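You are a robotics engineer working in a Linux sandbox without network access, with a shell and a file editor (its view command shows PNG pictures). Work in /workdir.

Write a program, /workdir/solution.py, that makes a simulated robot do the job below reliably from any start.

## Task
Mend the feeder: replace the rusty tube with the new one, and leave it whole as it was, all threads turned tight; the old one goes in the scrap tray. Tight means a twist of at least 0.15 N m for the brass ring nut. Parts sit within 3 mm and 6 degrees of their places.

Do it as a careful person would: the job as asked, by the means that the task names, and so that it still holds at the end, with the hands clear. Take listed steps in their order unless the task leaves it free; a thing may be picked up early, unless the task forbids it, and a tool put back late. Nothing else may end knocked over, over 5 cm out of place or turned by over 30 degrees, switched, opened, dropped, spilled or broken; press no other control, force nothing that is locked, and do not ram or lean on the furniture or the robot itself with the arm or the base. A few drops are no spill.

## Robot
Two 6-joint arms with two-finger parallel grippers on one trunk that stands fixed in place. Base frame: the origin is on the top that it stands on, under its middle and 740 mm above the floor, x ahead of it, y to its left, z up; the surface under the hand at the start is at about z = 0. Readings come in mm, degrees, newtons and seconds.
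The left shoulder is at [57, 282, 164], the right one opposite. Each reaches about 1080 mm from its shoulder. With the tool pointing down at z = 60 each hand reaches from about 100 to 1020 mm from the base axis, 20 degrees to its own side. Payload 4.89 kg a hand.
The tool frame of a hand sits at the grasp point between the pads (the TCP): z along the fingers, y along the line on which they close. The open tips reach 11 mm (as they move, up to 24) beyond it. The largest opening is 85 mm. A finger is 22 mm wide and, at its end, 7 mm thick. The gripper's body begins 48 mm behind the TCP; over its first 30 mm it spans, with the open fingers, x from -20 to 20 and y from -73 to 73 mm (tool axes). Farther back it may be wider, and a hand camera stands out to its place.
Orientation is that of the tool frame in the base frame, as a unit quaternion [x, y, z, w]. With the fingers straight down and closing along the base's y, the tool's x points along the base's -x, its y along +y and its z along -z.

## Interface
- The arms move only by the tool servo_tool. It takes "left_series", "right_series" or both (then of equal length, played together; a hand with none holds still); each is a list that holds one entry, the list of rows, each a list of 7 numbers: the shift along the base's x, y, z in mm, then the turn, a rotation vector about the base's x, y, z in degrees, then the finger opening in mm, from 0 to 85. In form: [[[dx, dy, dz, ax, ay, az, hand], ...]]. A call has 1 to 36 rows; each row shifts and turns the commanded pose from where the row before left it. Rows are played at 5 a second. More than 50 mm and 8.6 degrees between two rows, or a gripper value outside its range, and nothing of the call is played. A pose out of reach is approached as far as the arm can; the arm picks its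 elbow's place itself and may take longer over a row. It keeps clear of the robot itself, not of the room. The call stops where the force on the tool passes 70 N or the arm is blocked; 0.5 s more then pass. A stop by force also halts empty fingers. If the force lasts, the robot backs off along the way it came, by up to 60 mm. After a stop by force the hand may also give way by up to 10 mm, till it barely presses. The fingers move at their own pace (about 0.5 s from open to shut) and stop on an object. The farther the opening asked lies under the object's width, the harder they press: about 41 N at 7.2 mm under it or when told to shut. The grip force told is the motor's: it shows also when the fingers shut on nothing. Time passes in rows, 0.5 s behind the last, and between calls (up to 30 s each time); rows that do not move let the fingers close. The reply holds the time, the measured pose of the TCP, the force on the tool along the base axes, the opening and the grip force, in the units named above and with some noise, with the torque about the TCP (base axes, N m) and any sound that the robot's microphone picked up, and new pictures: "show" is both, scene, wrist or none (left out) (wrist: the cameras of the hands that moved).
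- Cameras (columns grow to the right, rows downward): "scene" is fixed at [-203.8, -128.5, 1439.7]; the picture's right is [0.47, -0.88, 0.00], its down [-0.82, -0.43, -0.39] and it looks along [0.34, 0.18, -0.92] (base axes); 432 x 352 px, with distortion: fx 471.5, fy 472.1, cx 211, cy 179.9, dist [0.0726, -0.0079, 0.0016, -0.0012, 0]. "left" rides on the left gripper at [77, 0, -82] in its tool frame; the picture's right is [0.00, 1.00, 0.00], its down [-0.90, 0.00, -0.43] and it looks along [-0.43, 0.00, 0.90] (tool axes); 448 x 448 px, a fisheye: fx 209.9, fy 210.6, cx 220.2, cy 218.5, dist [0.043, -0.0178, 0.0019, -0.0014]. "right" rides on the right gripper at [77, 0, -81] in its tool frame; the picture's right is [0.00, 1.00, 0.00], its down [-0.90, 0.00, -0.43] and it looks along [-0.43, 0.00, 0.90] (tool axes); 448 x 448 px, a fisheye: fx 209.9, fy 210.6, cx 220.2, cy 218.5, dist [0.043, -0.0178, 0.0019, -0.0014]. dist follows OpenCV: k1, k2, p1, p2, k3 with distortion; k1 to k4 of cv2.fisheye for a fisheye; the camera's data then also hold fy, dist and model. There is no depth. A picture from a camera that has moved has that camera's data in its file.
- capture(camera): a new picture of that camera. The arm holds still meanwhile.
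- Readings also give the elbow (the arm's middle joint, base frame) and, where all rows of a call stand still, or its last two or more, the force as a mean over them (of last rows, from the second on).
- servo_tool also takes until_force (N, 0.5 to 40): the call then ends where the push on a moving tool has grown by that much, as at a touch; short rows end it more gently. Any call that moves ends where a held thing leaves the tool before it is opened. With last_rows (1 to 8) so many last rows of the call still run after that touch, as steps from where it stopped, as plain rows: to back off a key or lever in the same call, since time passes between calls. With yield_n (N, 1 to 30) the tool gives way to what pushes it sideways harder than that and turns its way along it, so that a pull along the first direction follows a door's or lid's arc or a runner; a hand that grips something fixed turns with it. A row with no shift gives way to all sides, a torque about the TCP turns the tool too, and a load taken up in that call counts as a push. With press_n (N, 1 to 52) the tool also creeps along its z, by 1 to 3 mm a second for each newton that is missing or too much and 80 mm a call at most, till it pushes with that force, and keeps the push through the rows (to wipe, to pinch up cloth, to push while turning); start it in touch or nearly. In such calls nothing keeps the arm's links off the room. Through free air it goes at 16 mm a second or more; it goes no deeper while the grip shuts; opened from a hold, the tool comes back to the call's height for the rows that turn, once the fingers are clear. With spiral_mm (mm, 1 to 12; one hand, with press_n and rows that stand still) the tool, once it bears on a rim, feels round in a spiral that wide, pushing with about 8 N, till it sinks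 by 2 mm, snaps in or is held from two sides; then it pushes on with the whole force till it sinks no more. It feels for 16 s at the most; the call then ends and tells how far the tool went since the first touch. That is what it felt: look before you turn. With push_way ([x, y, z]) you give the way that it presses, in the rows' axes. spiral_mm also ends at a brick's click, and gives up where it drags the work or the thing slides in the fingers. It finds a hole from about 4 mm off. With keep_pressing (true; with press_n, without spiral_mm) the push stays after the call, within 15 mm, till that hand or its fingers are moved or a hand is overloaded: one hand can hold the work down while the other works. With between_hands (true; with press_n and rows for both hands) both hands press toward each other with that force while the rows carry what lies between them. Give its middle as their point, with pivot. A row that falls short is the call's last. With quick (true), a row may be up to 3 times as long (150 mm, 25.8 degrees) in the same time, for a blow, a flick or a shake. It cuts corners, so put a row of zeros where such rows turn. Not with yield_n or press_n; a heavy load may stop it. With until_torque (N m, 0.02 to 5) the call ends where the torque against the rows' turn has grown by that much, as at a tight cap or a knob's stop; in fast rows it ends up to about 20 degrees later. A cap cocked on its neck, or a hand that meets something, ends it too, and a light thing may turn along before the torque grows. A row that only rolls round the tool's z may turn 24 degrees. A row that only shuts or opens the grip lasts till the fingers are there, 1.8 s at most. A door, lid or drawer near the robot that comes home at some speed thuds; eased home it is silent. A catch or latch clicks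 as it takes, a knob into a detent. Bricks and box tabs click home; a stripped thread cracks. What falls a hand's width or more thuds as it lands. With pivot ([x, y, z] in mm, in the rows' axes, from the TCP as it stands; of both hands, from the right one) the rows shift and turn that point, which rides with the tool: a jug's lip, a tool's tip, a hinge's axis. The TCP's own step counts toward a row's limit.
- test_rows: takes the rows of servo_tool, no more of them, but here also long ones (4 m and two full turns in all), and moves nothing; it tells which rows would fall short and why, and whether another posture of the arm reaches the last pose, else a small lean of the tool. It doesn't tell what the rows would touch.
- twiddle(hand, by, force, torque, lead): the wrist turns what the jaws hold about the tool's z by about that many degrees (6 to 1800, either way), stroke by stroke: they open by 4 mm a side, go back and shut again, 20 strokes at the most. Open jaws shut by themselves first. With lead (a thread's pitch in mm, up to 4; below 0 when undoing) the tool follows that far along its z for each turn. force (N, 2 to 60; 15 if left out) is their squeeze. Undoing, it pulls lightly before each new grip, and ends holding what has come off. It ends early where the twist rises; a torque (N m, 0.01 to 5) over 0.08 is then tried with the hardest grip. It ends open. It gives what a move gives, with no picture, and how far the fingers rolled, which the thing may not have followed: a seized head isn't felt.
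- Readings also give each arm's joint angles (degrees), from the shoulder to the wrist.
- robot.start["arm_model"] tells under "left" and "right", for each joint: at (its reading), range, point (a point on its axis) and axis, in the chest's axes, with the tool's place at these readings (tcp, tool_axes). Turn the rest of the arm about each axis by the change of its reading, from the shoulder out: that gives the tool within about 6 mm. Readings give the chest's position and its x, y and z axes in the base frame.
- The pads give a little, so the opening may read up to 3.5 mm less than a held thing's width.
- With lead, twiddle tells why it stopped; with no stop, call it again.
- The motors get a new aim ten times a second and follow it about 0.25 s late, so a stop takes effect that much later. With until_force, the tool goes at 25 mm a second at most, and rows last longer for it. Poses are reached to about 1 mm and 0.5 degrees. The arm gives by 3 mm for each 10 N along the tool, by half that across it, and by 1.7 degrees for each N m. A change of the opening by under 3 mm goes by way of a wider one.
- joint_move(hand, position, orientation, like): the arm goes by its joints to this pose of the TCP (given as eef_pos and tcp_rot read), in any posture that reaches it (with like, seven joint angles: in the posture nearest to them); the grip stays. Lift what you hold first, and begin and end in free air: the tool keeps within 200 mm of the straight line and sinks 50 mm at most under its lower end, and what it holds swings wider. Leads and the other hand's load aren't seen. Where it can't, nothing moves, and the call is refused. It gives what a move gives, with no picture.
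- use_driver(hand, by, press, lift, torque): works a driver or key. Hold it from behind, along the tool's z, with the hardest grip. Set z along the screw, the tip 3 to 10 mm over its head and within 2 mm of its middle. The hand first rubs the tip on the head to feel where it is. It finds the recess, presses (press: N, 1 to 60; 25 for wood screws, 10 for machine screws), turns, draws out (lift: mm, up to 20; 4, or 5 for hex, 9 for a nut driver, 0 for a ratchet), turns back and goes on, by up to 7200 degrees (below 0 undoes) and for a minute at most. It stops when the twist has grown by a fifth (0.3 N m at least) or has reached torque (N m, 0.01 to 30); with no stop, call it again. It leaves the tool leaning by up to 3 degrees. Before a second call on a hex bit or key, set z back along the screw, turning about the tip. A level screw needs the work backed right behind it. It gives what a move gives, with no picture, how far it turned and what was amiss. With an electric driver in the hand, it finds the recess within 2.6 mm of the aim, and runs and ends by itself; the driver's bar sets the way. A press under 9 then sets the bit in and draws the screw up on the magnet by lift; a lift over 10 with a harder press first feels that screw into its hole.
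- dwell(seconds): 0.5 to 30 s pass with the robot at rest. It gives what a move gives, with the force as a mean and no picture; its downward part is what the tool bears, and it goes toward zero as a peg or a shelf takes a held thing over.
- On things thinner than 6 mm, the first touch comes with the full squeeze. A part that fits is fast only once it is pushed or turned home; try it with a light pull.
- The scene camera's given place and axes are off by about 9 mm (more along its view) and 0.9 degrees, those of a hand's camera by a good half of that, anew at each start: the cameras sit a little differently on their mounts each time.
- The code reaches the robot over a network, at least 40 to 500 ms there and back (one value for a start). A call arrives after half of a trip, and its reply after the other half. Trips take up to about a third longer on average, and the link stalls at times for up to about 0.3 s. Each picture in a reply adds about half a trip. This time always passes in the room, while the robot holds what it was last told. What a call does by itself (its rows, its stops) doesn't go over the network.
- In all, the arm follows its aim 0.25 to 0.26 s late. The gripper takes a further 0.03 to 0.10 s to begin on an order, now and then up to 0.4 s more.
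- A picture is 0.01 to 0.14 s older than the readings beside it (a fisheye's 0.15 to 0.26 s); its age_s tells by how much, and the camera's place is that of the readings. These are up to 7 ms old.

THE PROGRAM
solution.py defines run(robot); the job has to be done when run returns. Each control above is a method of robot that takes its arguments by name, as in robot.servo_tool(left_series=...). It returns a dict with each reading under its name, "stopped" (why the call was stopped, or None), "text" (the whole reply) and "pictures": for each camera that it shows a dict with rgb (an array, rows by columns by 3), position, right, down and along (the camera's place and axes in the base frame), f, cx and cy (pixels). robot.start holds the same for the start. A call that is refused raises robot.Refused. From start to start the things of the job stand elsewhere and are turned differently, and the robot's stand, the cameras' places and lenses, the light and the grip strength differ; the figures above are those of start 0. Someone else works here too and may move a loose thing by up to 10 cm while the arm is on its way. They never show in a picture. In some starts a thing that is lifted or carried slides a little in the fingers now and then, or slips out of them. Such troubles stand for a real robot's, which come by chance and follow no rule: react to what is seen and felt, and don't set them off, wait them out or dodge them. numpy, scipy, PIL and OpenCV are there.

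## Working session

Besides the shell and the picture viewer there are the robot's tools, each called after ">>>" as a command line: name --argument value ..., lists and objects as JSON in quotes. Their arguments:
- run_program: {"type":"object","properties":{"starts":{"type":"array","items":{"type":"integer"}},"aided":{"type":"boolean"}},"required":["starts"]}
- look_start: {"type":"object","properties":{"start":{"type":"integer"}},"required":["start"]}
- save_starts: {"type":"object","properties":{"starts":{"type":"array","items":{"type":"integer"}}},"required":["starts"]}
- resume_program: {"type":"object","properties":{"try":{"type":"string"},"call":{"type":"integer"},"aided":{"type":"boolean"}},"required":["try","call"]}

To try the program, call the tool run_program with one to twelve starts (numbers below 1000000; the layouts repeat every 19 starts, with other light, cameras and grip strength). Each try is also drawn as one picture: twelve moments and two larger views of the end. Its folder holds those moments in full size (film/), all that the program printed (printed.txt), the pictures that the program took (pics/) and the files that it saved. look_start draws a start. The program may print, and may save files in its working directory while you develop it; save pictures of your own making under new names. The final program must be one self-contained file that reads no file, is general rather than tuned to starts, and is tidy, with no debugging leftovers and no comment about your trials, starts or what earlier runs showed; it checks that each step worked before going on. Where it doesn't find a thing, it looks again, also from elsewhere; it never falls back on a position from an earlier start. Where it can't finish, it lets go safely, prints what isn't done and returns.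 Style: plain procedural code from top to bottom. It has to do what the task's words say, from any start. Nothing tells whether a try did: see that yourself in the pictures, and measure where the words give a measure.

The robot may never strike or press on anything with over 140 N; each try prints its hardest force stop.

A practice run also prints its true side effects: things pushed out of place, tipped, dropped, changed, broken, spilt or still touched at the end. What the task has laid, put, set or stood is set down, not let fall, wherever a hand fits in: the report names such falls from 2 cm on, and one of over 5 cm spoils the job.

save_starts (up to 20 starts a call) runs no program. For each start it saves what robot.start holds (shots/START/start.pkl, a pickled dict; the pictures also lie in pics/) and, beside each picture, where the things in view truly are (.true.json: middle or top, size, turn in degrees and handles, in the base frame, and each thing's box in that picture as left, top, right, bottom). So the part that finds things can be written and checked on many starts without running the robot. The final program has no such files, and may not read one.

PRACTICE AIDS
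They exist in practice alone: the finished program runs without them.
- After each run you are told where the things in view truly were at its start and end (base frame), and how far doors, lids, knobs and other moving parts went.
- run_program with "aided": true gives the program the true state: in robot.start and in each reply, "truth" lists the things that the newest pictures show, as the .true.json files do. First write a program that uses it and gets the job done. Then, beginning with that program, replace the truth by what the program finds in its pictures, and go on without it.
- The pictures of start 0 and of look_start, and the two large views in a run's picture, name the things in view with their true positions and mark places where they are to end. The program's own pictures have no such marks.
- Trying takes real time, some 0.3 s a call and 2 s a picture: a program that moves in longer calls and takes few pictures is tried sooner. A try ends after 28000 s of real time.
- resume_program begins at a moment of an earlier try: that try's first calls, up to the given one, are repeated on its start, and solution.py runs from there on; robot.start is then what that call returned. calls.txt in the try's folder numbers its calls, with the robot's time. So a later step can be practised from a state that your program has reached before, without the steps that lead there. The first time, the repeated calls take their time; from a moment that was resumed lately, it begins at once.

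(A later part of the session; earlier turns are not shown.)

```bash
cd /workdir && cat dev/sol.py
```

```text
"""Mend the feeder: take it apart, swap the rusty tube for the new one and build it up again.

The left hand does the work and finds everything with its own camera.
Lengths are in mm, angles in degrees, places in the base frame.
"""
from collections import namedtuple

import cv2
import numpy as np
from scipy.optimize import least_squares
from scipy.spatial.transform import Rotation


class Slipped(Exception):
    """The held part has left the fingers."""


class Stuck(Exception):
    """A step cannot be finished."""


# ---------------------------------------------------------------- the things of the job

def turn(axes, degrees):
    return Rotation.from_euler(axes, degrees, degrees=True)


def circle(radius, z, n=32):
    t = np.linspace(0, 2 * np.pi, n, endpoint=False)
    return np.stack([radius * np.cos(t), radius * np.sin(t), np.full(n, float(z))], -1)


def lathe(*profile):
    return np.vstack([circle(radius, z) for radius, z in profile])


def band(*loops):
    """The convex pieces of a closed band that runs along these loops of points."""
    return [np.vstack([loop[[i - 1, i]] for loop in loops]) for i in range(len(loops[0]))]


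UP = np.array([0.0, 0.0, 1.0])
BOARD = 12.0        # top of the board
ROD_TIP = 193.5     # top of the feeder's rod
CLEAR = 260.0       # the empty hand passes over everything at this height
YAW = 90            # usual bearing of the hand's camera side
TIGHT = 0.38        # twist in N m at which the nut is well tight
ATTEMPTS = 5

STANDING = [turn('z', 0)]
HEADED = [turn('z', heading) for heading in range(0, 180, 30)]
LYING = [heading * turn('y', 90) for heading in HEADED]
RING = band(*[turn('x', 90).apply(circle(15 + r, z, 16)) + 27 * UP for r, z, _ in circle(3, 0, 8)])
TUBE = band(circle(28, 0, 16), circle(28, 114, 16))
BOX = [np.array([[x, y, 30] for x in (-75, 75) for y in (-60, 60)] + [[0, 0, 0]], float)]

# Convex pieces about the middle of the underside, colour, least contrast and ways to rest.
Look = namedtuple('Look', 'pieces colour contrast stances')
LOOKS = {
    'nut': Look([lathe((9, 0), (9, 9))] + RING, 'brass', 0.35, HEADED),
    'cap': Look([lathe((14, 0), (14, 10), (12, 12))], 'red', 0.35, STANDING),
    'roof': Look([lathe((60, 0), (60, 2), (13, 25)), lathe((13, 25), (13, 34))], 'green', 0.45, STANDING),
    'collar': Look([lathe((26, 0), (29, 7), (29, 19))], 'grey', 0.4, STANDING),
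    'new tube': Look(TUBE, 'mesh', 0.3, STANDING + LYING),
    'old tube': Look(TUBE, 'rust', 0.3, STANDING + LYING),
    'tray': Look(BOX, 'grey', 0.4, HEADED),
    'hole': Look([circle(3.6, 0)], 'dark', 0.3, STANDING),
    'rod tip': Look([circle(2.6, 0)], 'white', 0.25, STANDING),
}

# Height of the underside on the feeder; the tool's height over the underside and the width held
# in a grip; the opening before the grip; the room that the part needs when it is put aside.
Part = namedtuple('Part', 'seat grip width opening room')
PARTS = {
    'nut': Part(184, 40, 6, 46, 32),
    'cap': Part(172, 25, 26.5, 50, 32),
    'roof': Part(138, 50, 25, 50, 78),
    'collar': Part(131, 28.5, 58, 80, 46),
    'new tube': Part(24, 125, 56, 80, 110),
    'old tube': Part(24, 124, 55, 80, 110),
}
SPOTS = [(160, -120), (160, -50), (160, 30), (290, -50), (290, -190), (160, -200), (290, 90), (150, 130), (120, 280)]
VIEWPOINTS = [(330, 100, 400), (330, -180, 400), (450, 0, 400), (330, 280, 400)]

Sight = namedtuple('Sight', 'contrast place attitude')
S = {}


def points(name):
    return np.vstack(LOOKS[name].pieces)


def middle(name, sight):
    return sight.place + sight.attitude.apply(points(name).mean(0))


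def upright(sight):
    return sight.attitude.apply(UP)[2] > 0.9


def bearing(vector):
    return np.degrees(np.arctan2(vector[1], vector[0]))


def apart(a, b):
    return np.hypot(a[0] - b[0], a[1] - b[1])


def in_tray(xy, margin=0):
    tray = S['seen'].get('tray')
    return tray is not None and np.all(np.abs(tray.attitude.inv().apply([*xy[:2], 0] - tray.place)[:2]) < np.array([72, 57]) + margin)


def ground(xy):
    """Height of what a loose part rests on: the tray's floor, the board, or the table beside it."""
    dx, dy = xy[:2] - S['axis']
    return BOARD + 4 if in_tray(xy) else BOARD if dx > -74 and dy > -260 else 0.0


# ---------------------------------------------------------------- moving

def tcp():
    return np.array(S['now']['left_eef_pos'], float)


def tool():
    return Rotation.from_quat(S['now']['left_tcp_rot'])


def yaw():
    """Bearing of the camera side, counted on through the wrist's whole range."""
    about = S['now']['left_joint angles'][6] + 150
    return about + (bearing(tool().apply([1, 0, 0])) - about + 180) % 360 - 180


def pointing(heading, lean=0):
    """Fingers down with the camera on the side of this heading; the wrist leans to that side."""
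    return turn('z', heading) * turn('y', lean) * turn('x', 180)


def play(steps, **options):
    """Play steps of shift and turn. Tell whether one of the options' stops ended them."""
    steps = np.diff(np.round(np.cumsum(steps, 0), 1), axis=0, prepend=0)
    rows = [step + [S['opening']] for step in np.round(steps, 1).tolist()]
    for first in range(0, len(rows), 36):
        now = S['now'] = S['robot'].servo_tool(left_series=[rows[first:first + 36]], **options)
        if S['held'] and now['left_finger_gap'] < S['width'] / 2:
            S['held'] = None
            raise Slipped()
        if now['stopped']:
            return True
    return False


def shift(vector=(0, 0, 0), roll=0, rows=1, **options):
    return play(np.tile([*vector, 0, 0, roll], (rows, 1)) / rows, **options)


def fingers(opening):
    S['opening'] = opening
    shift()


def release(opening):
    S['held'] = None
    fingers(opening)


def weight():
    """The load that hangs on the hand, as a mean over a short rest."""
    shift(rows=5)
    return S['tare'] - S['now']['left_contact_force'][2]


def go(goal, heading=None, lean=0, step=40):
    """Move in a straight line through free air and make sure that the hand has arrived."""
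    for _ in range(2):
        heading = yaw() if heading is None else heading
        way, roll = goal - tcp(), heading - yaw()
        tilt = (turn('z', -roll) * pointing(heading, lean) * tool().inv()).as_rotvec(degrees=True)
        n = int(max(np.linalg.norm(way) / step, (abs(roll) + np.linalg.norm(tilt)) / 8)) + 1
        path = [turn('z', roll * i / n) * Rotation.from_rotvec(tilt * i / n, degrees=True) for i in range(n + 1)]
        if play([[*way / n, *(b * a.inv()).as_rotvec(degrees=True)] for a, b in zip(path, path[1:])]):
            shift(rows=3)
        if np.linalg.norm(goal - tcp()) < 6:
            return
    raise Stuck('the hand cannot get to %s' % np.round(goal))


def rise(z, step=25):
    way = z - tcp()[2]
    if way > 1 and shift(way * UP, rows=int(way / step) + 1):
        shift(rows=3)


def travel(xy, z, heading):
    """Go up, across and down again."""
    high = max(z, ROD_TIP + 15 + S['depth'] if S['held'] else CLEAR)
    if apart(xy, tcp()) > 15 or abs(heading - yaw()) > 15:
        rise(high)
        go(np.array([*xy[:2], max(high, min(tcp()[2], 340))]), heading)
    if abs(z - tcp()[2]) > 4 or apart(xy, tcp()) > 3:
        go(np.array([*xy[:2], z]), heading, step=30)


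def settle(xy, within=0.5):
    """Work off the joints' slack until the tool is over this place."""
    for _ in range(6):
        if apart(xy, tcp()) < within:
            return
        shift([*0.8 * (xy[:2] - tcp()[:2]), 0])


def lower(z, force=3, step=3):
    """Go straight down to this height. Tell whether a touch came first."""
    way = tcp()[2] - z
    return way > 0 and shift(-way * UP, rows=int(way / step) + 1, until_force=force)


def reachable(xy, z, headings=(YAW, YAW - 40, YAW + 40, YAW - 80, YAW + 80)):
    """The first of these headings with which the arm can come down at this place, or None."""
    high = max(tcp()[2], CLEAR)
    for heading in headings:
        rows = [[0, 0, high - tcp()[2], 0, 0, 0], [*(xy[:2] - tcp()[:2]), 0, 0, 0, heading - yaw()], [0, 0, z - high, 0, 0, 0]]
        reply = S['robot'].test_rows(left_series=[[np.round(row, 1).tolist() + [80] for row in rows]])
        if 'fall short' not in reply['text']:
            return heading
    return None


def heading_for(xy, z, *headings):
    heading = reachable(xy, z, *headings)
    if heading is None:
        raise Stuck('the arm does not reach %s' % np.round(xy[:2]))
    return heading


# ---------------------------------------------------------------- seeing

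def ramp(value, low, high):
    return np.clip((value - low) / (high - low), 0, 1).astype(np.float32)


def colours(rgb):
    """Maps of the parts' colours, taken against the wood so that the light's cast drops out."""
    light = np.log(cv2.GaussianBlur(rgb.astype(np.float32), (0, 0), 0.6) + 6)
    ratios = light[..., :2] - light[..., 1:]
    if 'wood' not in S:
        centre = np.s_[60:260, 150:300]
        S['wood'] = np.median(ratios[centre][rgb[centre].max(-1) < 250], axis=0)
    red, yellow = np.moveaxis(ratios - S['wood'], -1, 0)
    lit = ramp(light.max(-1), np.log(22), np.log(32))
    green = ramp(-red, 0.25, 0.5) * lit
    grey = ramp(-red - yellow, 0.08, 0.3) * (1 - green) * lit
    grain = cv2.medianBlur(np.abs(cv2.Laplacian(light.mean(-1), cv2.CV_32F)), 5)
    rough = ramp(cv2.dilate(grain, np.ones((3, 3))), 0.03, 0.07)
    crimson = ramp(red - yellow, 0.4, 0.9) * lit
    wires = ramp(cv2.morphologyEx(red, cv2.MORPH_TOPHAT, np.ones((11, 11))), 0.06, 0.16) * ramp(red, -0.1, 0) * lit
    return {
        'green': green,
        'grey': grey,
        'mesh': grey * rough,
        'red': crimson,
        'rust': cv2.morphologyEx(wires, cv2.MORPH_CLOSE, np.ones((9, 9))) * (1 - cv2.dilate(cv2.erode(crimson, np.ones((5, 5))), np.ones((11, 11)))),
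        'brass': ramp(yellow, 0.15, 0.55) * ramp(red, -0.15, 0) * lit,
        'dark': -light.max(-1),
        'white': light.min(-1),
    }


def look():
    """A picture from the resting hand, with the camera's place taken from the tool's."""
    shift()
    view = dict(S['robot'].capture(camera='left')['pictures']['left'])
    view['axes'] = np.array([view['right'], view['down'], view['along']], float)
    S.setdefault('lever', view['axes'] @ (view['position'] - tcp()))
    view['position'] = tcp() + S['lever'] @ view['axes']
    view.update(colours(view['rgb']))
    return view


def camera(view, mount=None):
    mount = S['mount'] if mount is None else mount
    return view['position'] + mount[:3] @ view['axes'], Rotation.from_rotvec(mount[3:], degrees=True).as_matrix() @ view['axes']


def project(view, places, mount=None):
    origin, axes = camera(view, mount)
    p = (places - origin) @ axes.T
    r = np.hypot(p[..., 0], p[..., 1]) + 1e-9
    angle = np.arctan2(r, p[..., 2])
    scale = angle * np.polyval([*view['dist'][3::-1], 1], angle ** 2) / r
    return p[..., :2] * scale[..., None] * [view['f'], view['fy']] + [view['cx'], view['cy']]


def on_level(view, pixel, z):
    origin, axes = camera(view)
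    q = (pixel - [view['cx'], view['cy']]) / [view['f'], view['fy']]
    r = angle = np.hypot(*q) + 1e-9
    for _ in range(6):
        angle = r / np.polyval([*view['dist'][3::-1], 1], angle ** 2)
    ray = np.array([*(q / r * np.sin(angle)), np.cos(angle)]) @ axes
    return origin + ray * (z - origin[2]) / min(ray[2], -0.05)


def in_view(view, place):
    offset = project(view, place) - [view['cx'], view['cy']]
    return np.hypot(*offset) < 0.9 * view['f'] and offset[1] < 0.4 * view['f']


def sample(image, pixels):
    pixels = pixels.astype(np.float32)
    return cv2.remap(image, pixels[..., 0], pixels[..., 1], cv2.INTER_LINEAR)


def peak(values):
    """Where a table is highest, between its cells, counted from its middle."""
    index = np.array(np.unravel_index(values.argmax(), values.shape))
    place = index - (np.array(values.shape) - 1) / 2
    for k, step in enumerate(np.eye(values.ndim, dtype=int)):
        if 0 < index[k] < values.shape[k] - 1:
            a, b, c = (values[tuple(index + i * step)] for i in (-1, 0, 1))
            place[k] += 0.5 * (a - c) / (a - 2 * b + c - 1e-9)
    return place


def match(view, name, place, attitude, reach):
    """Slide a thing's outline over its colour, up to reach from this place, to where it stands out most."""
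    pieces = [project(view, piece @ attitude.as_matrix().T + place) for piece in LOOKS[name].pieces]
    corner = np.floor(np.vstack(pieces).min(0)).astype(int) - 8
    size = np.ceil(np.vstack(pieces).max(0)).astype(int) + 9 - corner
    fine = np.zeros(size[::-1] * 3, np.uint8)
    for piece in pieces:
        cv2.fillConvexPoly(fine, cv2.convexHull(np.round((piece - corner) * 24 + 8).astype(np.int32)), 255, shift=3)
    inside = cv2.resize(fine, tuple(size), interpolation=cv2.INTER_AREA).astype(np.float32) / 255
    around = cv2.GaussianBlur(inside, (0, 0), 3) * (1 - inside)
    centre = place + attitude.apply(points(name).mean(0))
    span = int(reach * view['f'] / np.linalg.norm(centre - view['position'])) + 2
    crop = np.float32([[1, 0, span - corner[0]], [0, 1, span - corner[1]]])
    patch = cv2.warpAffine(view[LOOKS[name].colour], crop, tuple(size + 2 * span))
    contrast = cv2.matchTemplate(patch, inside / inside.sum() - around / around.sum(), cv2.TM_CCORR)
    moved = on_level(view, project(view, centre) + peak(contrast)[::-1], centre[2]) - centre
    return Sight(float(contrast.max()), place + moved, attitude)


def best(sights):
    return max(sights, key=lambda sight: sight.contrast, default=Sight(0, None, None))


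def resting(name, xy, attitude, level=None):
    """The place of a thing that rests in this attitude with its middle over xy."""
    body = attitude.apply(points(name))
    level = ground(xy) if level is None else level
    return np.array([*(xy[:2] - body.mean(0)[:2]), level - body[:, 2].min()])


def refine(view, name, xy, attitude, level=None, reach=15):
    """Fit the place, and the heading where it shows, of a thing that rests about there."""
    headed = LOOKS[name].stances is HEADED or attitude.apply(UP)[2] < 0.9
    for span, swing in ((reach, 15), (4, 7), (2, 3), (1, 1.5)):
        tried = [turn('z', angle) * attitude for angle in ((0, -swing, swing) if headed else (0,))]
        sight = best(match(view, name, resting(name, xy, one, level), one, span) for one in tried)
        xy, attitude = middle(name, sight), sight.attitude
    return sight


def plain(name, sight):
    return sight.contrast > LOOKS[name].contrast


def possible(name, xy):
    """Leave out the robot, the leaflet and the things that look like this one."""
    if xy[0] < 70 or apart(xy, (0, 0)) < 110:
        return False
    if 'axis' not in S:
        return xy[0] < 450
    dx, dy = xy[:2] - S['axis']
    if dx > 250 and dy > 170 or dx > 450:
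        return False
    if name in ('new tube', 'collar') and in_tray(xy, 25) or name == 'old tube' and max(abs(dx), abs(dy)) < 75:
        return False
    return True
< truncated lines 384-437 >
...one] + np.arange(-9, 9.1, 0.5)[:, None] * normals[:, None]
    rgb = cv2.GaussianBlur(view['rgb'].astype(np.float32), (0, 0), 0.8)
    fall = -np.gradient(sample(rgb[..., 1] * np.exp(S['wood'][0]) - rgb[..., 0], across), axis=1)
    found = pixels + 0.5 * np.array([peak(row) for row in fall]) * normals
    green, hidden = sample(view['green'], across), sample(view['red'] + view['brass'], across)
    good = (green[:, :3].mean(1) > 0.7) & (green[:, -3:].mean(1) < 0.2) & (hidden.max(1) < 0.5)
    return rim[good], found[good], normals[good]


def calibrate(views, axis):
    """Fit the camera's seat on the hand and the feeder's axis to the roof's rim. Tell whether they fit."""
    def misfit(x):
        errors = [np.sum((project(view, rim + [*x[6:8], 0], x[:6]) - found) * normals, 1) + x[8]
                  for view, (rim, found, normals) in zip(views, edges)]
        return np.concatenate(errors + [x[:3] / 8, x[3:6], x[8:] * 2])

    guess = np.array([*S['mount'], *axis, 0.0])
    for _ in range(3):
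        edges = [rim_edges(view, guess[6:8]) for view in views]
        fit = least_squares(misfit, guess, loss='soft_l1', f_scale=0.4)
        guess = fit.x
        S['mount'] = guess[:6]
    if min(len(rim) for rim, _, _ in edges) < 35 or np.median(np.abs(fit.fun)) > 0.5:
        S['mount'] = np.zeros(6)
        return False
    S['axis'] = guess[6:8]
    return True


def look_at_feeder():
    """Look down on the feeder with the empty hand, and take its axis anew from the rod's tip."""
    for z, heading in ((230, YAW), (250, YAW - 20), (250, YAW + 20)):
        travel(S['axis'], z, heading)
        view = look()
        tip = refine(view, 'rod tip', S['axis'], STANDING[0], ROD_TIP, 3)
        if plain('rod tip', tip):
            S['axis'] = tip.place[:2]
            break
    return view


def on_feeder(view, name):
    sight = match(view, name, np.array([*S['axis'], PARTS[name].seat]), STANDING[0], 5)
    return sight.contrast > 0.7 * LOOKS[name].contrast and apart(sight.place, S['axis']) < 4


def offset_in_hand(name):
    """Where the held part's axis is, from the tool and in the tool's axes."""
    place, attitude = tcp() - S['depth'] * UP, turn('z', yaw())
    view = look()
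    if name in ('cap', 'roof', 'collar'):
        sight = refine(view, 'hole', place, attitude, place[2] + points(name)[:, 2].max(), 6)
    else:
        sight = match(view, name, match(view, name, place, attitude, 6).place, attitude, 1)
    return tool().inv().apply([*(sight.place - place)[:2], 0])


# ---------------------------------------------------------------- handling

def close_on(name, width, depth):
    """Shut the fingers and tell whether they hold something of this width."""
    fingers(0)
    if abs(S['now']['left_finger_gap'] - width) > 4:
        return False
    S.update(held=name, width=width, depth=depth)
    return True


def grasp(name, place):
    """Come down round an upright part from right above it and take hold."""
    part = PARTS[name]
    z = place[2] + part.grip
    fingers(part.opening)
    go(np.array([*place[:2], z + 22]))
    lower(z, 4, 5)
    settle(place)
    if tcp()[2] < z + 4 and close_on(name, part.width, tcp()[2] - place[2]):
        return True
    release(part.opening)
    rise(z + 45)
    return False


def put_down(xy):
    """Carry the held part to this place, set it down by touch and let go."""
    name, z = S['held'], ground(xy) + S['depth']
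    heading = heading_for(xy, z - 5)
    travel(xy, z + 30, heading)
    lower(z + 8, 3, 5)
    if tcp()[2] > z + 12:
        return False
    lower(z - 15, 2.5, 2)
    S['seen'][name] = Sight(1, np.array([*xy[:2], ground(xy)]), turn('z', heading))
    release(PARTS[name].opening)
    rise(z + 45)
    return True


def free_spots(name):
    """Places beside the feeder that showed bare board last time, with room for this part and the hand."""
    view, room = S['bench'], PARTS[name].room
    things = sum(view[colour] for colour in ('green', 'red', 'brass', 'mesh'))
    for spot in S['axis'] + SPOTS:
        area = np.stack([circle(radius, BOARD) for radius in np.linspace(3, min(room, 70), 8)]) + [*spot, 0]
        crowded = any(apart(spot, middle(other, sight)) < room + PARTS[other].room
                      for other, sight in S['seen'].items() if other in PARTS and other != name)
        if not crowded and not in_tray(spot, room) and sample(things, project(view, area)).mean() < 0.08:
            if reachable(spot, BOARD + 20) is not None:
                yield spot


def put_aside():
    name = S['held']
    if not any(put_down(spot) for spot in free_spots(name)):
        raise Stuck('there is no free place for the %s' % name)


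def take_lying(name, sight, heading, lean, along):
    """Take a lying tube across its axis, this far from its middle toward the camera's side."""
    attitude = pointing(heading, lean)
    goal = middle(name, sight) + along * turn('z', heading).apply([1, 0, 0])
    back = -attitude.apply(UP)
    fingers(85)
    travel(goal + 70 * back, CLEAR - 60, heading)
    go(goal + 70 * back, heading, lean, 25)
    shift(goal + 2 * UP - tcp(), rows=14, until_force=5)
    if close_on(name, PARTS[name].width, 60):
        return True
    release(85)
    go(goal + 70 * back, heading, lean)
    return False


def stand_up(name, sight):
    """One step toward standing a lying tube up: lay it ready in the open, or from there tip it upright."""
    spot = S['axis'] + (130, 290)
    lie = bearing(sight.attitude.apply(UP))
    heading = YAW + (lie - YAW + 90) % 180 - 90
    if apart(middle(name, sight), spot) > 40 or abs(heading - YAW) > 20:
        heading = heading_for(middle(name, sight), middle(name, sight)[2], (heading, heading - 180 * np.sign(heading - YAW)))
        if take_lying(name, sight, heading, 0, 0):
            travel(spot, BOARD + 55, YAW)
            lower(BOARD + 18, 2.5, 2)
            S['seen'][name] = Sight(1, resting(name, spot, LYING[3]), LYING[3])
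            release(85)
    elif take_lying(name, sight, heading, -45, -30):
        rise(BOARD + 140)
        go(tcp(), heading, 45)
        lower(BOARD + 72, 2.5, 2)
        S['seen'][name] = Sight(1, np.array([*tcp()[:2], BOARD]), STANDING[0])
        release(85)
        go(tcp() - 70 * tool().apply(UP), heading, 45, 20)


def pick_up(name):
    """Find a loose part, wherever it is by now, and take it from above."""
    part = PARTS[name]
    for _ in range(ATTEMPTS + 2):
        sight = find(name)
        if not upright(sight):
            stand_up(name, sight)
            continue
        z = sight.place[2] + part.grip
        if name == 'nut':
            heading = YAW + (bearing(sight.attitude.apply([1, 0, 0])) - YAW + 90) % 180 - 90
        else:
            heading = heading_for(sight.place, z)
        fingers(part.opening)
        travel(sight.place, z + 45, heading)
        close = refine(look(), name, sight.place, sight.attitude)
        if plain(name, close) and apart(close.place, sight.place) < 8 and grasp(name, close.place):
            del S['seen'][name]
            return
    raise Stuck('the %s cannot be picked up' % name)


def feel_for_rod(name, heading):
    """Bring the held part's hole over the rod and try around there until it goes on."""
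    clear = ROD_TIP + S['depth']
    travel(S['axis'], clear + 25, YAW)
    S['offset'] = offset_in_hand(name)
    aim = S['axis'] - pointing(heading).apply(S['offset'])[:2]
    touch, drop = (clear - 14, 4) if name == 'roof' else (clear, 1.2 if name == 'nut' else 4)
    go(np.array([*aim, clear + 25]), heading)
    lower(touch + 5, 3, 5)
    tries = sorted((aim + (dx, dy) for dx in np.arange(-4, 4.1, 0.25) for dy in np.arange(-4, 4.1, 0.25)), key=lambda xy: apart(xy, aim))
    for _ in range(14):
        settle(tries[0])
        lower(touch - 7, 3, 2)
        if tcp()[2] < touch - drop:
            return True
        tries = [xy for xy in tries if apart(xy, tcp()) > 1.2]
        shift(5 * UP, rows=2)
    return False


# ---------------------------------------------------------------- the steps of the job

def begin(robot):
    S.clear()
    S.update(robot=robot, now=robot.start, opening=85, held=None, mount=np.zeros(6), seen={}, tare=0)
    way = np.array([480, -395, 650]) - robot.start['right_eef_pos']
    n = int(np.linalg.norm(way) / 40) + 1
    S['now'] = robot.servo_tool(right_series=[[np.round(way / n, 1).tolist() + [0, 0, 0, 85]] * n])


def find_feeder():
    """Find the feeder by its roof and look at it from all sides, which also shows how the camera sits."""
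    for sight in survey('roof', PARTS['roof'].seat):
        views = [look()]
        for z, heading in ((335, YAW - 90), (CLEAR, YAW + 180), (CLEAR, YAW)):
            travel(sight.place, z, heading)
            views.append(look())
        if calibrate(views, sight.place[:2]):
            S['bench'] = views[-1]
            for name, view in (('tray', views[1]), ('new tube', views[0])):
                sight = scan(view, name, view['position'], 360)
                S['seen'][name] = sight if plain(name, sight) else find(name)
            return
    raise Stuck('the feeder is nowhere to be seen')


def nut_on_top(view):
    return best(refine(view, 'nut', S['axis'], stance, PARTS['nut'].seat, 4) for stance in HEADED)


def unscrew_nut():
    """Undo the nut by half turns until a light pull no longer lifts the feeder, and put it aside."""
    part = PARTS['nut']
    travel(S['axis'], CLEAR, YAW)
    nut = nut_on_top(look())
    if not plain('nut', nut):
        raise Stuck('the nut does not show on the feeder')
    heading = YAW + (bearing(nut.attitude.apply([1, 0, 0])) - YAW + 135) % 180 - 135
    travel(S['axis'], CLEAR, heading)
    S['tare'] = -weight()
    if not grasp('nut', np.array([*S['axis'], part.seat])):
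        raise Stuck('the nut cannot be gripped')
    for stroke in range(1, 25):
        shift(0.5 * UP, 180, 8)
        shift(4 * UP)
        pulled = 4
        if weight() < 1.9:
            shift(4 * UP)
            pulled = 8
            if abs(weight()) < 1.9:
                break
        shift(-pulled * UP)
        release(part.opening)
        shift(roll=-180, rows=8)
        if not close_on('nut', part.width, S['depth']):
            raise Stuck('the nut is not between the fingers')
    else:
        raise Stuck('the nut does not come off')
    S['strokes'] = stroke
    put_aside()


def lift_off(name):
    """Lift a part off the rod. Tell whether it was still there."""
    for _ in range(ATTEMPTS):
        S['bench'] = look_at_feeder()
        if not on_feeder(S['bench'], name):
            return False
        if grasp(name, np.array([*S['axis'], PARTS[name].seat])):
            rise(ROD_TIP + 15 + S['depth'], 15)
            return True
    raise Stuck('the %s does not come off' % name)


def take_off(name):
    for _ in range(ATTEMPTS):
        try:
            if lift_off(name):
                put_aside()
            return
        except Slipped:
            pass
    raise Stuck('the %s keeps slipping' % name)


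def scrap_old_tube():
    for _ in range(ATTEMPTS):
        try:
            tray = find('tray')
            if not lift_off('old tube'):
                pick_up('old tube')
            put_down(tray.place)
        except Slipped:
            continue
        if in_tray(middle('old tube', find('old tube')), -20):
            return
    raise Stuck('the old tube does not get into the tray')


def put_on(name):
    """Thread a loose part on the rod and let it down on its seat."""
    part = PARTS[name]
    for _ in range(ATTEMPTS):
        try:
            pick_up(name)
            if name == 'new tube':
                travel(S['axis'], ROD_TIP + 15 + S['depth'], YAW)
                go(np.array([*S['axis'], part.seat + S['depth'] + 35]), step=20)
                settle(S['axis'])
            if name == 'new tube' or feel_for_rod(name, YAW):
                lower(part.seat + S['depth'] + 8, 4, 5)
                lower(part.seat + S['depth'] - 8, 4, 2)
            if tcp()[2] > part.seat + S['depth'] + 4:
                rise(ROD_TIP + 15 + S['depth'], 15)
                put_aside()
                continue
            release(part.opening)
        except Slipped:
            pass
        S['bench'] = look_at_feeder()
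        if on_feeder(S['bench'], name):
            return
    raise Stuck('the %s does not go on' % name)


def twist():
    shift(rows=4)
    return S['now']['left_wrist_torque'][2] - S['twist']


def drive_nut():
    """Turn the held nut in by half a turn. Tell whether it has come tight."""
    end = yaw() - 180
    for _ in range(4):
        way = yaw() - end
        if way < 4:
            break
        shift(-way / 300 * UP, -way, int(way / 12) + 1, until_torque=0.25)
        while yaw() > end - 60:
            torque = twist()
            if torque > TIGHT:
                return True
            if torque < 0.12:
                break
            shift(roll=-5, rows=2)
    return False


def screw_on_nut():
    """Start the nut on the rod, turn it home by half turns and tighten it."""
    part = PARTS['nut']
    pick_up('nut')
    if not feel_for_rod('nut', YAW + 180):
        raise Stuck('the nut does not find the rod')
    S['twist'] = 0
    for stroke in range(1, S['strokes'] + 8):
        shift(-UP)
        tight = drive_nut()
        if stroke == 2:
            shift(5 * UP)
            if weight() < 1.9:
                raise Stuck('the nut does not catch')
            shift(-5 * UP)
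        release(part.opening)
        if tight:
            break
        shift(1.1 * UP, 180, 8)
        if not close_on('nut', part.width, S['depth']):
            raise Stuck('the nut is not between the fingers')
    else:
        raise Stuck('the nut does not get tight')
    rise(CLEAR)


def withdraw():
    """Set down what is still held and take the hand away."""
    try:
        if S['held'] and abs(weight()) < 2.5:
            put_aside()
    except (Slipped, Stuck):
        pass
    if S['held']:
        lower(S['depth'] - 10)
    release(max(S['opening'], 46) if S['opening'] else 85)
    rise(400)


def run(robot):
    steps = [
        ('find the feeder', find_feeder),
        ('unscrew the nut', unscrew_nut),
        ('take off the cap', lambda: take_off('cap')),
        ('take off the roof', lambda: take_off('roof')),
        ('take off the collar', lambda: take_off('collar')),
        ('put the old tube in the tray', scrap_old_tube),
        ('put on the new tube', lambda: put_on('new tube')),
        ('put on the collar', lambda: put_on('collar')),
        ('put on the roof', lambda: put_on('roof')),
        ('put on the cap', lambda: put_on('cap')),
        ('screw on the nut', screw_on_nut),
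    ]
    begin(robot)
    try:
        while steps:
            steps[0][1]()
            steps.pop(0)
        print('The feeder is mended.')
    except (Stuck, Slipped, robot.Refused) as reason:
        print('Stopped: %s. Not done: %s.' % (reason, ', '.join(title for title, _ in steps)))
    withdraw()
```

```bash
cd /workdir && cat dev/dbg.py && cat dev/off.py && ls runs/011_start1 | head -50
```

```text
# ---- development log
import pickle as _pk
_LOG = open('log.txt', 'w')
def _f(v):
    if isinstance(v, Sight):
        return 'none' if v.place is None else '<%.2f %s h%.0f u%.1f>' % (v.contrast, _f(v.place), bearing(v.attitude.apply([1, 0, 1e-3]) if upright(v) else v.attitude.apply(UP)), v.attitude.apply(UP)[2])
    if isinstance(v, (np.ndarray, list, tuple)): return '(' + ' '.join(_f(x) for x in v) + ')'
    if isinstance(v, (float, np.floating)): return '%g' % round(float(v), 2 if abs(v) < 3 else 1)
    if isinstance(v, dict): return 'view%d' % v.get('n', -1)
    if isinstance(v, Rotation): return 'R'
    return str(v)
def _log(*a):
    n = S['now']
    print('%4.0f c%d' % (n['time'], _N[1]), *a, '| p', _f(tcp()), 'y%.0f' % yaw(), 'F', _f(n['left_contact_force']), 'T', _f(n['left_wrist_torque'][2]), 'g', n['left_finger_gap'], file=_LOG, flush=True)
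_N = [0, 0]
def _wrap(name):
    f = globals()[name]
    def g(*a, **k):
        try: r = f(*a, **k)
        except Exception as e:
            _log(name, _f(a), 'RAISED', repr(e)); raise
        _log(name, _f(a), '->', _f(r)); return r
    globals()[name] = g
_look = look
def look():
    v = _look(); _N[0] += 1; v['n'] = _N[0]
    _pk.dump({'view': {k: v[k] for k in ('rgb', 'position', 'axes', 'f', 'fy', 'cx', 'cy', 'dist')}, 'tcp': tcp(), 'quat': S['now']['left_tcp_rot'], 'truth': _T[0],
              'S': {k: S.get(k) for k in ('mount', 'wood', 'axis', 'held', 'depth')}, 'seen': {k: (s.contrast, s.place, s.attitude.as_quat()) for k, s in S['seen'].items()}}, open('v%03d.pkl' % _N[0], 'wb'))
    return v
_T = [None]
class _Spy:
    def __init__(s, r): s.r = r; s.start = r.start; s.Refused = r.Refused
    def __getattr__(s, name):
        def call(**k):
            out = getattr(s.r, name)(**k); _N[1] += 1
            if name == 'capture': _T[0] = out.get('truth')
            if name == 'test_rows' and 'fall short' in out['text']: _log('  test', out['text'][:150])
            if name == 'servo_tool':
                extra = [l for l in out['text'].split('\n') if not l.startswith(('left_', 'right_', 'time', 'chest', 'left joints', 'right joints', 'stop', 'truth'))]
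                if extra or out['stopped'] and not any(x.startswith('until') for x in k) or out['stopped'] and 'grown' not in out['stopped'] and _N[1] < 0: _log('  !!', out['stopped'], extra); print('!!', out['time'], out['stopped'], extra)
            return out
        return call
for _n in 'scan on_feeder offset_in_hand close_on put_down lower weight twist calibrate look_at_feeder nut_on_top take_lying feel_for_rod find pick_up'.split():
    if _n in globals(): _wrap(_n)
_refine = refine
def refine(view, name, *a, **k):
    r = _refine(view, name, *a, **k)
    import sys
    if sys._getframe(1).f_code.co_name != '<genexpr>': _log('  refine', _f(view), name, _f(r))
    return r
_run = run
def run(robot):
    _run(_Spy(robot)); print('t', S['now']['time'])
import sol,pickle,glob,numpy as np,cv2
from sol import *
np.set_printoptions(precision=2,suppress=True,linewidth=200)
def V(f):
    D=pickle.load(open(f,'rb')); v=dict(D['pic']); v['truth']={t['name']:t for t in D['truth']}
    S['now']=D['r']
    v['axes']=np.array([v['right'],v['down'],v['along']]); S.setdefault('lever',v['axes']@(v['position']-tcp())); v['position']=tcp()+S['lever']@v['axes']
    v.update(colours(v['rgb'])); return v
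def cal(d):
    S.clear(); S.update(mount=np.zeros(6),seen={})
    vs=[V(f) for f in sorted(glob.glob(d+'/s[0-4].pkl'))]
    s=scan(vs[0],'roof',(340,100),360,138)
    ok=calibrate(vs,s.place[:2]); return s,ok,vs
def W(f):
    D=pickle.load(open(f,'rb')); S.clear(); S.update({k:v for k,v in D['S'].items() if v is not None}); S['held']=D['S']['held']
    S['seen']={k:Sight(c,p,Rotation.from_quat(q)) for k,(c,p,q) in D['seen'].items()}
    S['now']={'left_eef_pos':D['tcp'],'left_tcp_rot':D['quat'],'left_joint angles':[0]*7}
    v=D['view']; v['truth']={t['name']:t for t in D['truth'] or []}; v.update(colours(v['rgb'])); return v
calls.txt
film
film.png
log.txt
pics
printed.txt
solution.py
v001.pkl
v002.pkl
v003.pkl
v004.pkl
v005.pkl
v006.pkl
v007.pkl
v008.pkl
v009.pkl
v010.pkl
v011.pkl
v012.pkl
v013.pkl
v014.pkl
v015.pkl
v016.pkl
v017.pkl
v018.pkl
v019.pkl
v020.pkl
v021.pkl
v022.pkl
v023.pkl
v024.pkl
v025.pkl
v026.pkl
v027.pkl
v028.pkl
v029.pkl
v030.pkl
```

```bash
cd /workdir && sed -n 380,442p dev/sol.py; ls; ls runs | tr '\n' ' '
```

```text
    if name in ('new tube', 'collar') and in_tray(xy, 25) or name == 'old tube' and max(abs(dx), abs(dy)) < 75:
        return False
    return True


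def scan(view, name, centre, radius, level=None):
    """The best sight of a thing within this radius of a place."""
    steps = np.arange(-(radius // 60), radius // 60 + 1) * 60
    anchors = [np.add(centre[:2], (dx, dy)) for dx in steps for dy in steps if np.hypot(dx, dy) <= radius]
    anchors = [xy for xy in anchors if in_view(view, np.array([*xy, level or BOARD]))]
    found = []
    for stance in LOOKS[name].stances:
        sights = [match(view, name, resting(name, xy, stance, level), stance, 35) for xy in anchors]
        sights = sorted((s for s in sights if possible(name, middle(name, s))), key=lambda s: -s.contrast)
        found += [refine(view, name, middle(name, s), stance, level) for s in sights[:2]]
    return best(found)


def survey(name, level=None):
    """Look for a thing all over the table, from one place after the other."""
    for viewpoint in VIEWPOINTS:
        travel(viewpoint, viewpoint[2], YAW)
        sight = scan(look(), name, (340, viewpoint[1]), 360, level)
        if plain(name, sight):
            yield sight


def find(name):
    """Bring the hand over a loose thing and give a fresh sight of it."""
    def guesses():
        if name in S['seen']:
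            yield S['seen'][name]
        yield from survey(name)

    for sight in guesses():
        for _ in range(3):
            xy = middle(name, sight)
            heading = reachable(xy, CLEAR)
            if heading is None:
                break
            travel(xy, CLEAR, heading)
            sight = scan(look(), name, xy, 130)
            if not plain(name, sight):
                break
            S['seen'][name] = sight
            if apart(xy, middle(name, sight)) < 30:
                return sight
    raise Stuck('the %s is nowhere to be seen' % name)


def rim_edges(view, axis):
    """Points of the roof's rim, the pixels where the picture shows them, and the outline's normals."""
    rim = circle(60, PARTS['roof'].seat + 2, 90)
    pixels = project(view, rim + [*axis, 0])
    normals = (np.roll(pixels, -1, 0) - np.roll(pixels, 1, 0))[:, ::-1] * [1, -1]
    normals *= np.sign(np.sum(normals * (pixels - pixels.mean(0)))) / np.linalg.norm(normals, axis=1, keepdims=True)
    across = pixels[:, None] + np.arange(-9, 9.1, 0.5)[:, None] * normals[:, None]
    rgb = cv2.GaussianBlur(view['rgb'].astype(np.float32), (0, 0), 0.8)
    fall = -np.gradient(sample(rgb[..., 1] * np.exp(S['wood'][0]) - rgb[..., 0], across), axis=1)
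    found = pixels + 0.5 * np.array([peak(row) for row in fall]) * normals
    green, hidden = sample(view['green'], across), sample(view['red'] + view['brass'], across)
    good = (green[:, :3].mean(1) > 0.7) & (green[:, -3:].mean(1) < 0.2) & (hidden.max(1) < 0.5)
    return rim[good], found[good], normals[good]
dev
pics
runs
shots
solution.py
start0
002_start11 003_start0 004_start0 005_start0 006_start0 006_start11 006_start5 007_start0 007_start14 007_start5 007_start9 008_start0 009_start0 010_start20 010_start21 010_start22 010_start23 010_start25 010_start27 010_start29 010_start30 010_start32 010_start34 010_start36 010_start49 011_start1 011_start10 011_start11 011_start12 011_start2 011_start3 011_start4 011_start5 011_start6 011_start7 011_start8 011_start9 # notes (dev only)
```

```bash
cd /workdir && cut -c1-220 runs/011_start2/log.txt | tail -40
```

```text
 271 c205   refine view11 tray <0.54 (235.3 -225.1 16) h176 u1.0> | p (329.9 -181 399.1) y90 F (0.2 0 0.4) T 0.01 g 80.0
 271 c205   refine view11 tray <0.54 (234.9 -225.2 16) h176 u1.0> | p (329.9 -181 399.1) y90 F (0.2 0 0.4) T 0.01 g 80.0
 271 c205 scan (view11 tray (340 -180) 360 None) -> <0.86 (225.7 -206.8 16) h90 u1.0> | p (329.9 -181 399.1) y90 F (0.2 0 0.4) T 0.01 g 80.0
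 271 c206   test left hand would fall short: row 2, 3 (row 2: the arm would meet the other arm; short by 22.0 mm and 0.0 degrees; no clear posture reaches the last pos | p (329.9 -181 399.1) y90 F (0.2 0 0.4) T 0.01 g 80
 271 c207   test left hand would fall short: row 2, 3 (row 2: the arm would meet the other arm; short by 33.0 mm and 12.0 degrees; no clear posture reaches the last po | p (329.9 -181 399.1) y90 F (0.2 0 0.4) T 0.01 g 80
 271 c208   test left hand would fall short: row 2, 3 (row 2: the arm would meet the other arm; short by 22.0 mm and 8.0 degrees; no clear posture reaches the last pos | p (329.9 -181 399.1) y90 F (0.2 0 0.4) T 0.01 g 80
 271 c209   test left hand would fall short: row 2, 3 (row 2: the arm would meet the other arm; short by 30.0 mm and 23.0 degrees; no clear posture reaches the last po | p (329.9 -181 399.1) y90 F (0.2 0 0.4) T 0.01 g 80
 271 c210   test left hand would fall short: row 2, 3 (row 2: the arm would meet the other arm; short by 22.0 mm and 16.0 degrees; no clear posture reaches the last po | p (329.9 -181 399.1) y90 F (0.2 0 0.4) T 0.01 g 80
 275 c213   refine view12 tray <0.63 (217.4 -185.6 16) h-2 u1.0> | p (449.4 0.9 400.5) y90 F (-0.2 -0.5 -0.4) T 0.01 g 80.0
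 275 c213   refine view12 tray <0.63 (217.4 -185.5 16) h-2 u1.0> | p (449.4 0.9 400.5) y90 F (-0.2 -0.5 -0.4) T 0.01 g 80.0
 275 c213   refine view12 tray <0.62 (218 -186.3 16) h3 u1.0> | p (449.4 0.9 400.5) y90 F (-0.2 -0.5 -0.4) T 0.01 g 80.0
 275 c213   refine view12 tray <0.63 (219 -186.3 16) h3 u1.0> | p (449.4 0.9 400.5) y90 F (-0.2 -0.5 -0.4) T 0.01 g 80.0
 275 c213   refine view12 tray <0.72 (227.2 -200.8 16) h87 u1.0> | p (449.4 0.9 400.5) y90 F (-0.2 -0.5 -0.4) T 0.01 g 80.0
 275 c213   refine view12 tray <0.72 (227.1 -200.8 16) h87 u1.0> | p (449.4 0.9 400.5) y90 F (-0.2 -0.5 -0.4) T 0.01 g 80.0
 275 c213   refine view12 tray <0.77 (227.5 -201.1 16) h90 u1.0> | p (449.4 0.9 400.5) y90 F (-0.2 -0.5 -0.4) T 0.01 g 80.0
 275 c213   refine view12 tray <0.77 (227.4 -201.6 16) h90 u1.0> | p (449.4 0.9 400.5) y90 F (-0.2 -0.5 -0.4) T 0.01 g 80.0
 275 c213   refine view12 tray <0.71 (227.3 -201.1 16) h93 u1.0> | p (449.4 0.9 400.5) y90 F (-0.2 -0.5 -0.4) T 0.01 g 80.0
 275 c213   refine view12 tray <0.71 (227.2 -201.1 16) h93 u1.0> | p (449.4 0.9 400.5) y90 F (-0.2 -0.5 -0.4) T 0.01 g 80.0
 275 c213   refine view12 tray <0.61 (217.3 -185.1 16) h176 u1.0> | p (449.4 0.9 400.5) y90 F (-0.2 -0.5 -0.4) T 0.01 g 80.0
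 275 c213   refine view12 tray <0.61 (217.4 -184.4 16) h176 u1.0> | p (449.4 0.9 400.5) y90 F (-0.2 -0.5 -0.4) T 0.01 g 80.0
 275 c213 scan (view12 tray (340 0) 360 None) -> <0.77 (227.5 -201.1 16) h90 u1.0> | p (449.4 0.9 400.5) y90 F (-0.2 -0.5 -0.4) T 0.01 g 80.0
 275 c214   test left hand would fall short: row 2, 3 (row 2: the arm would meet the other arm; short by 14.0 mm and 0.0 degrees; no clear posture reaches the last pos | p (449.4 0.9 400.5) y90 F (-0.2 -0.5 -0.4) T 0.01 
 275 c215   test left hand would fall short: row 2, 3 (row 2: the arm would meet the other arm; short by 25.0 mm and 3.0 degrees; no clear posture reaches the last pos | p (449.4 0.9 400.5) y90 F (-0.2 -0.5 -0.4) T 0.01 
 275 c216   test left hand would fall short: row 2, 3 (row 2: the arm would meet the other arm; short by 14.0 mm and 2.0 degrees; no clear posture reaches the last pos | p (449.4 0.9 400.5) y90 F (-0.2 -0.5 -0.4) T 0.01 
 275 c217   test left hand would fall short: row 2, 3 (row 2: the arm would meet the other arm; short by 25.0 mm and 7.0 degrees; no clear posture reaches the last pos | p (449.4 0.9 400.5) y90 F (-0.2 -0.5 -0.4) T 0.01 
 275 c218   test left hand would fall short: row 2, 3 (row 2: the arm would meet the other arm; short by 15.0 mm and 4.0 degrees; no clear posture reaches the last pos | p (449.4 0.9 400.5) y90 F (-0.2 -0.5 -0.4) T 0.01 
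 280 c221   refine view13 tray <0.26 (188.2 208.7 12) h-7 u1.0> | p (329.7 281.1 398.9) y90 F (0.4 -0.1 0.5) T 0.01 g 80.0
 280 c221   refine view13 tray <0.26 (196.2 205.8 12) h-2 u1.0> | p (329.7 281.1 398.9) y90 F (0.4 -0.1 0.5) T 0.01 g 80.0
 280 c221   refine view13 tray <0.27 (176.6 201 12) h20 u1.0> | p (329.7 281.1 398.9) y90 F (0.4 -0.1 0.5) T 0.01 g 80.0
 280 c221   refine view13 tray <0.27 (182.3 203.9 12) h38 u1.0> | p (329.7 281.1 398.9) y90 F (0.4 -0.1 0.5) T 0.01 g 80.0
 280 c221   refine view13 tray <0.26 (199.4 220.2 12) h39 u1.0> | p (329.7 281.1 398.9) y90 F (0.4 -0.1 0.5) T 0.01 g 80.0
 280 c221   refine view13 tray <0.27 (178.9 201.9 12) h33 u1.0> | p (329.7 281.1 398.9) y90 F (0.4 -0.1 0.5) T 0.01 g 80.0
 280 c221   refine view13 tray <0.28 (179.3 193.1 12) h86 u1.0> | p (329.7 281.1 398.9) y90 F (0.4 -0.1 0.5) T 0.01 g 80.0
 280 c221   refine view13 tray <0.26 (183.6 219.1 12) h84 u1.0> | p (329.7 281.1 398.9) y90 F (0.4 -0.1 0.5) T 0.01 g 80.0
 280 c221   refine view13 tray <0.27 (206.1 182 12) h119 u1.0> | p (329.7 281.1 398.9) y90 F (0.4 -0.1 0.5) T 0.01 g 80.0
 280 c221   refine view13 tray <0.27 (208.8 180.3 12) h120 u1.0> | p (329.7 281.1 398.9) y90 F (0.4 -0.1 0.5) T 0.01 g 80.0
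 280 c221   refine view13 tray <0.26 (218.4 197.1 12) h152 u1.0> | p (329.7 281.1 398.9) y90 F (0.4 -0.1 0.5) T 0.01 g 80.0
 280 c221   refine view13 tray <0.26 (172 221 12) h154 u1.0> | p (329.7 281.1 398.9) y90 F (0.4 -0.1 0.5) T 0.01 g 80.0
 280 c221 scan (view13 tray (340 280) 360 None) -> <0.28 (179.3 193.1 12) h86 u1.0> | p (329.7 281.1 398.9) y90 F (0.4 -0.1 0.5) T 0.01 g 80.0
 280 c221 find (tray) RAISED Stuck('the tray is nowhere to be seen') | p (329.7 281.1 398.9) y90 F (0.4 -0.1 0.5) T 0.01 g 80.0
```

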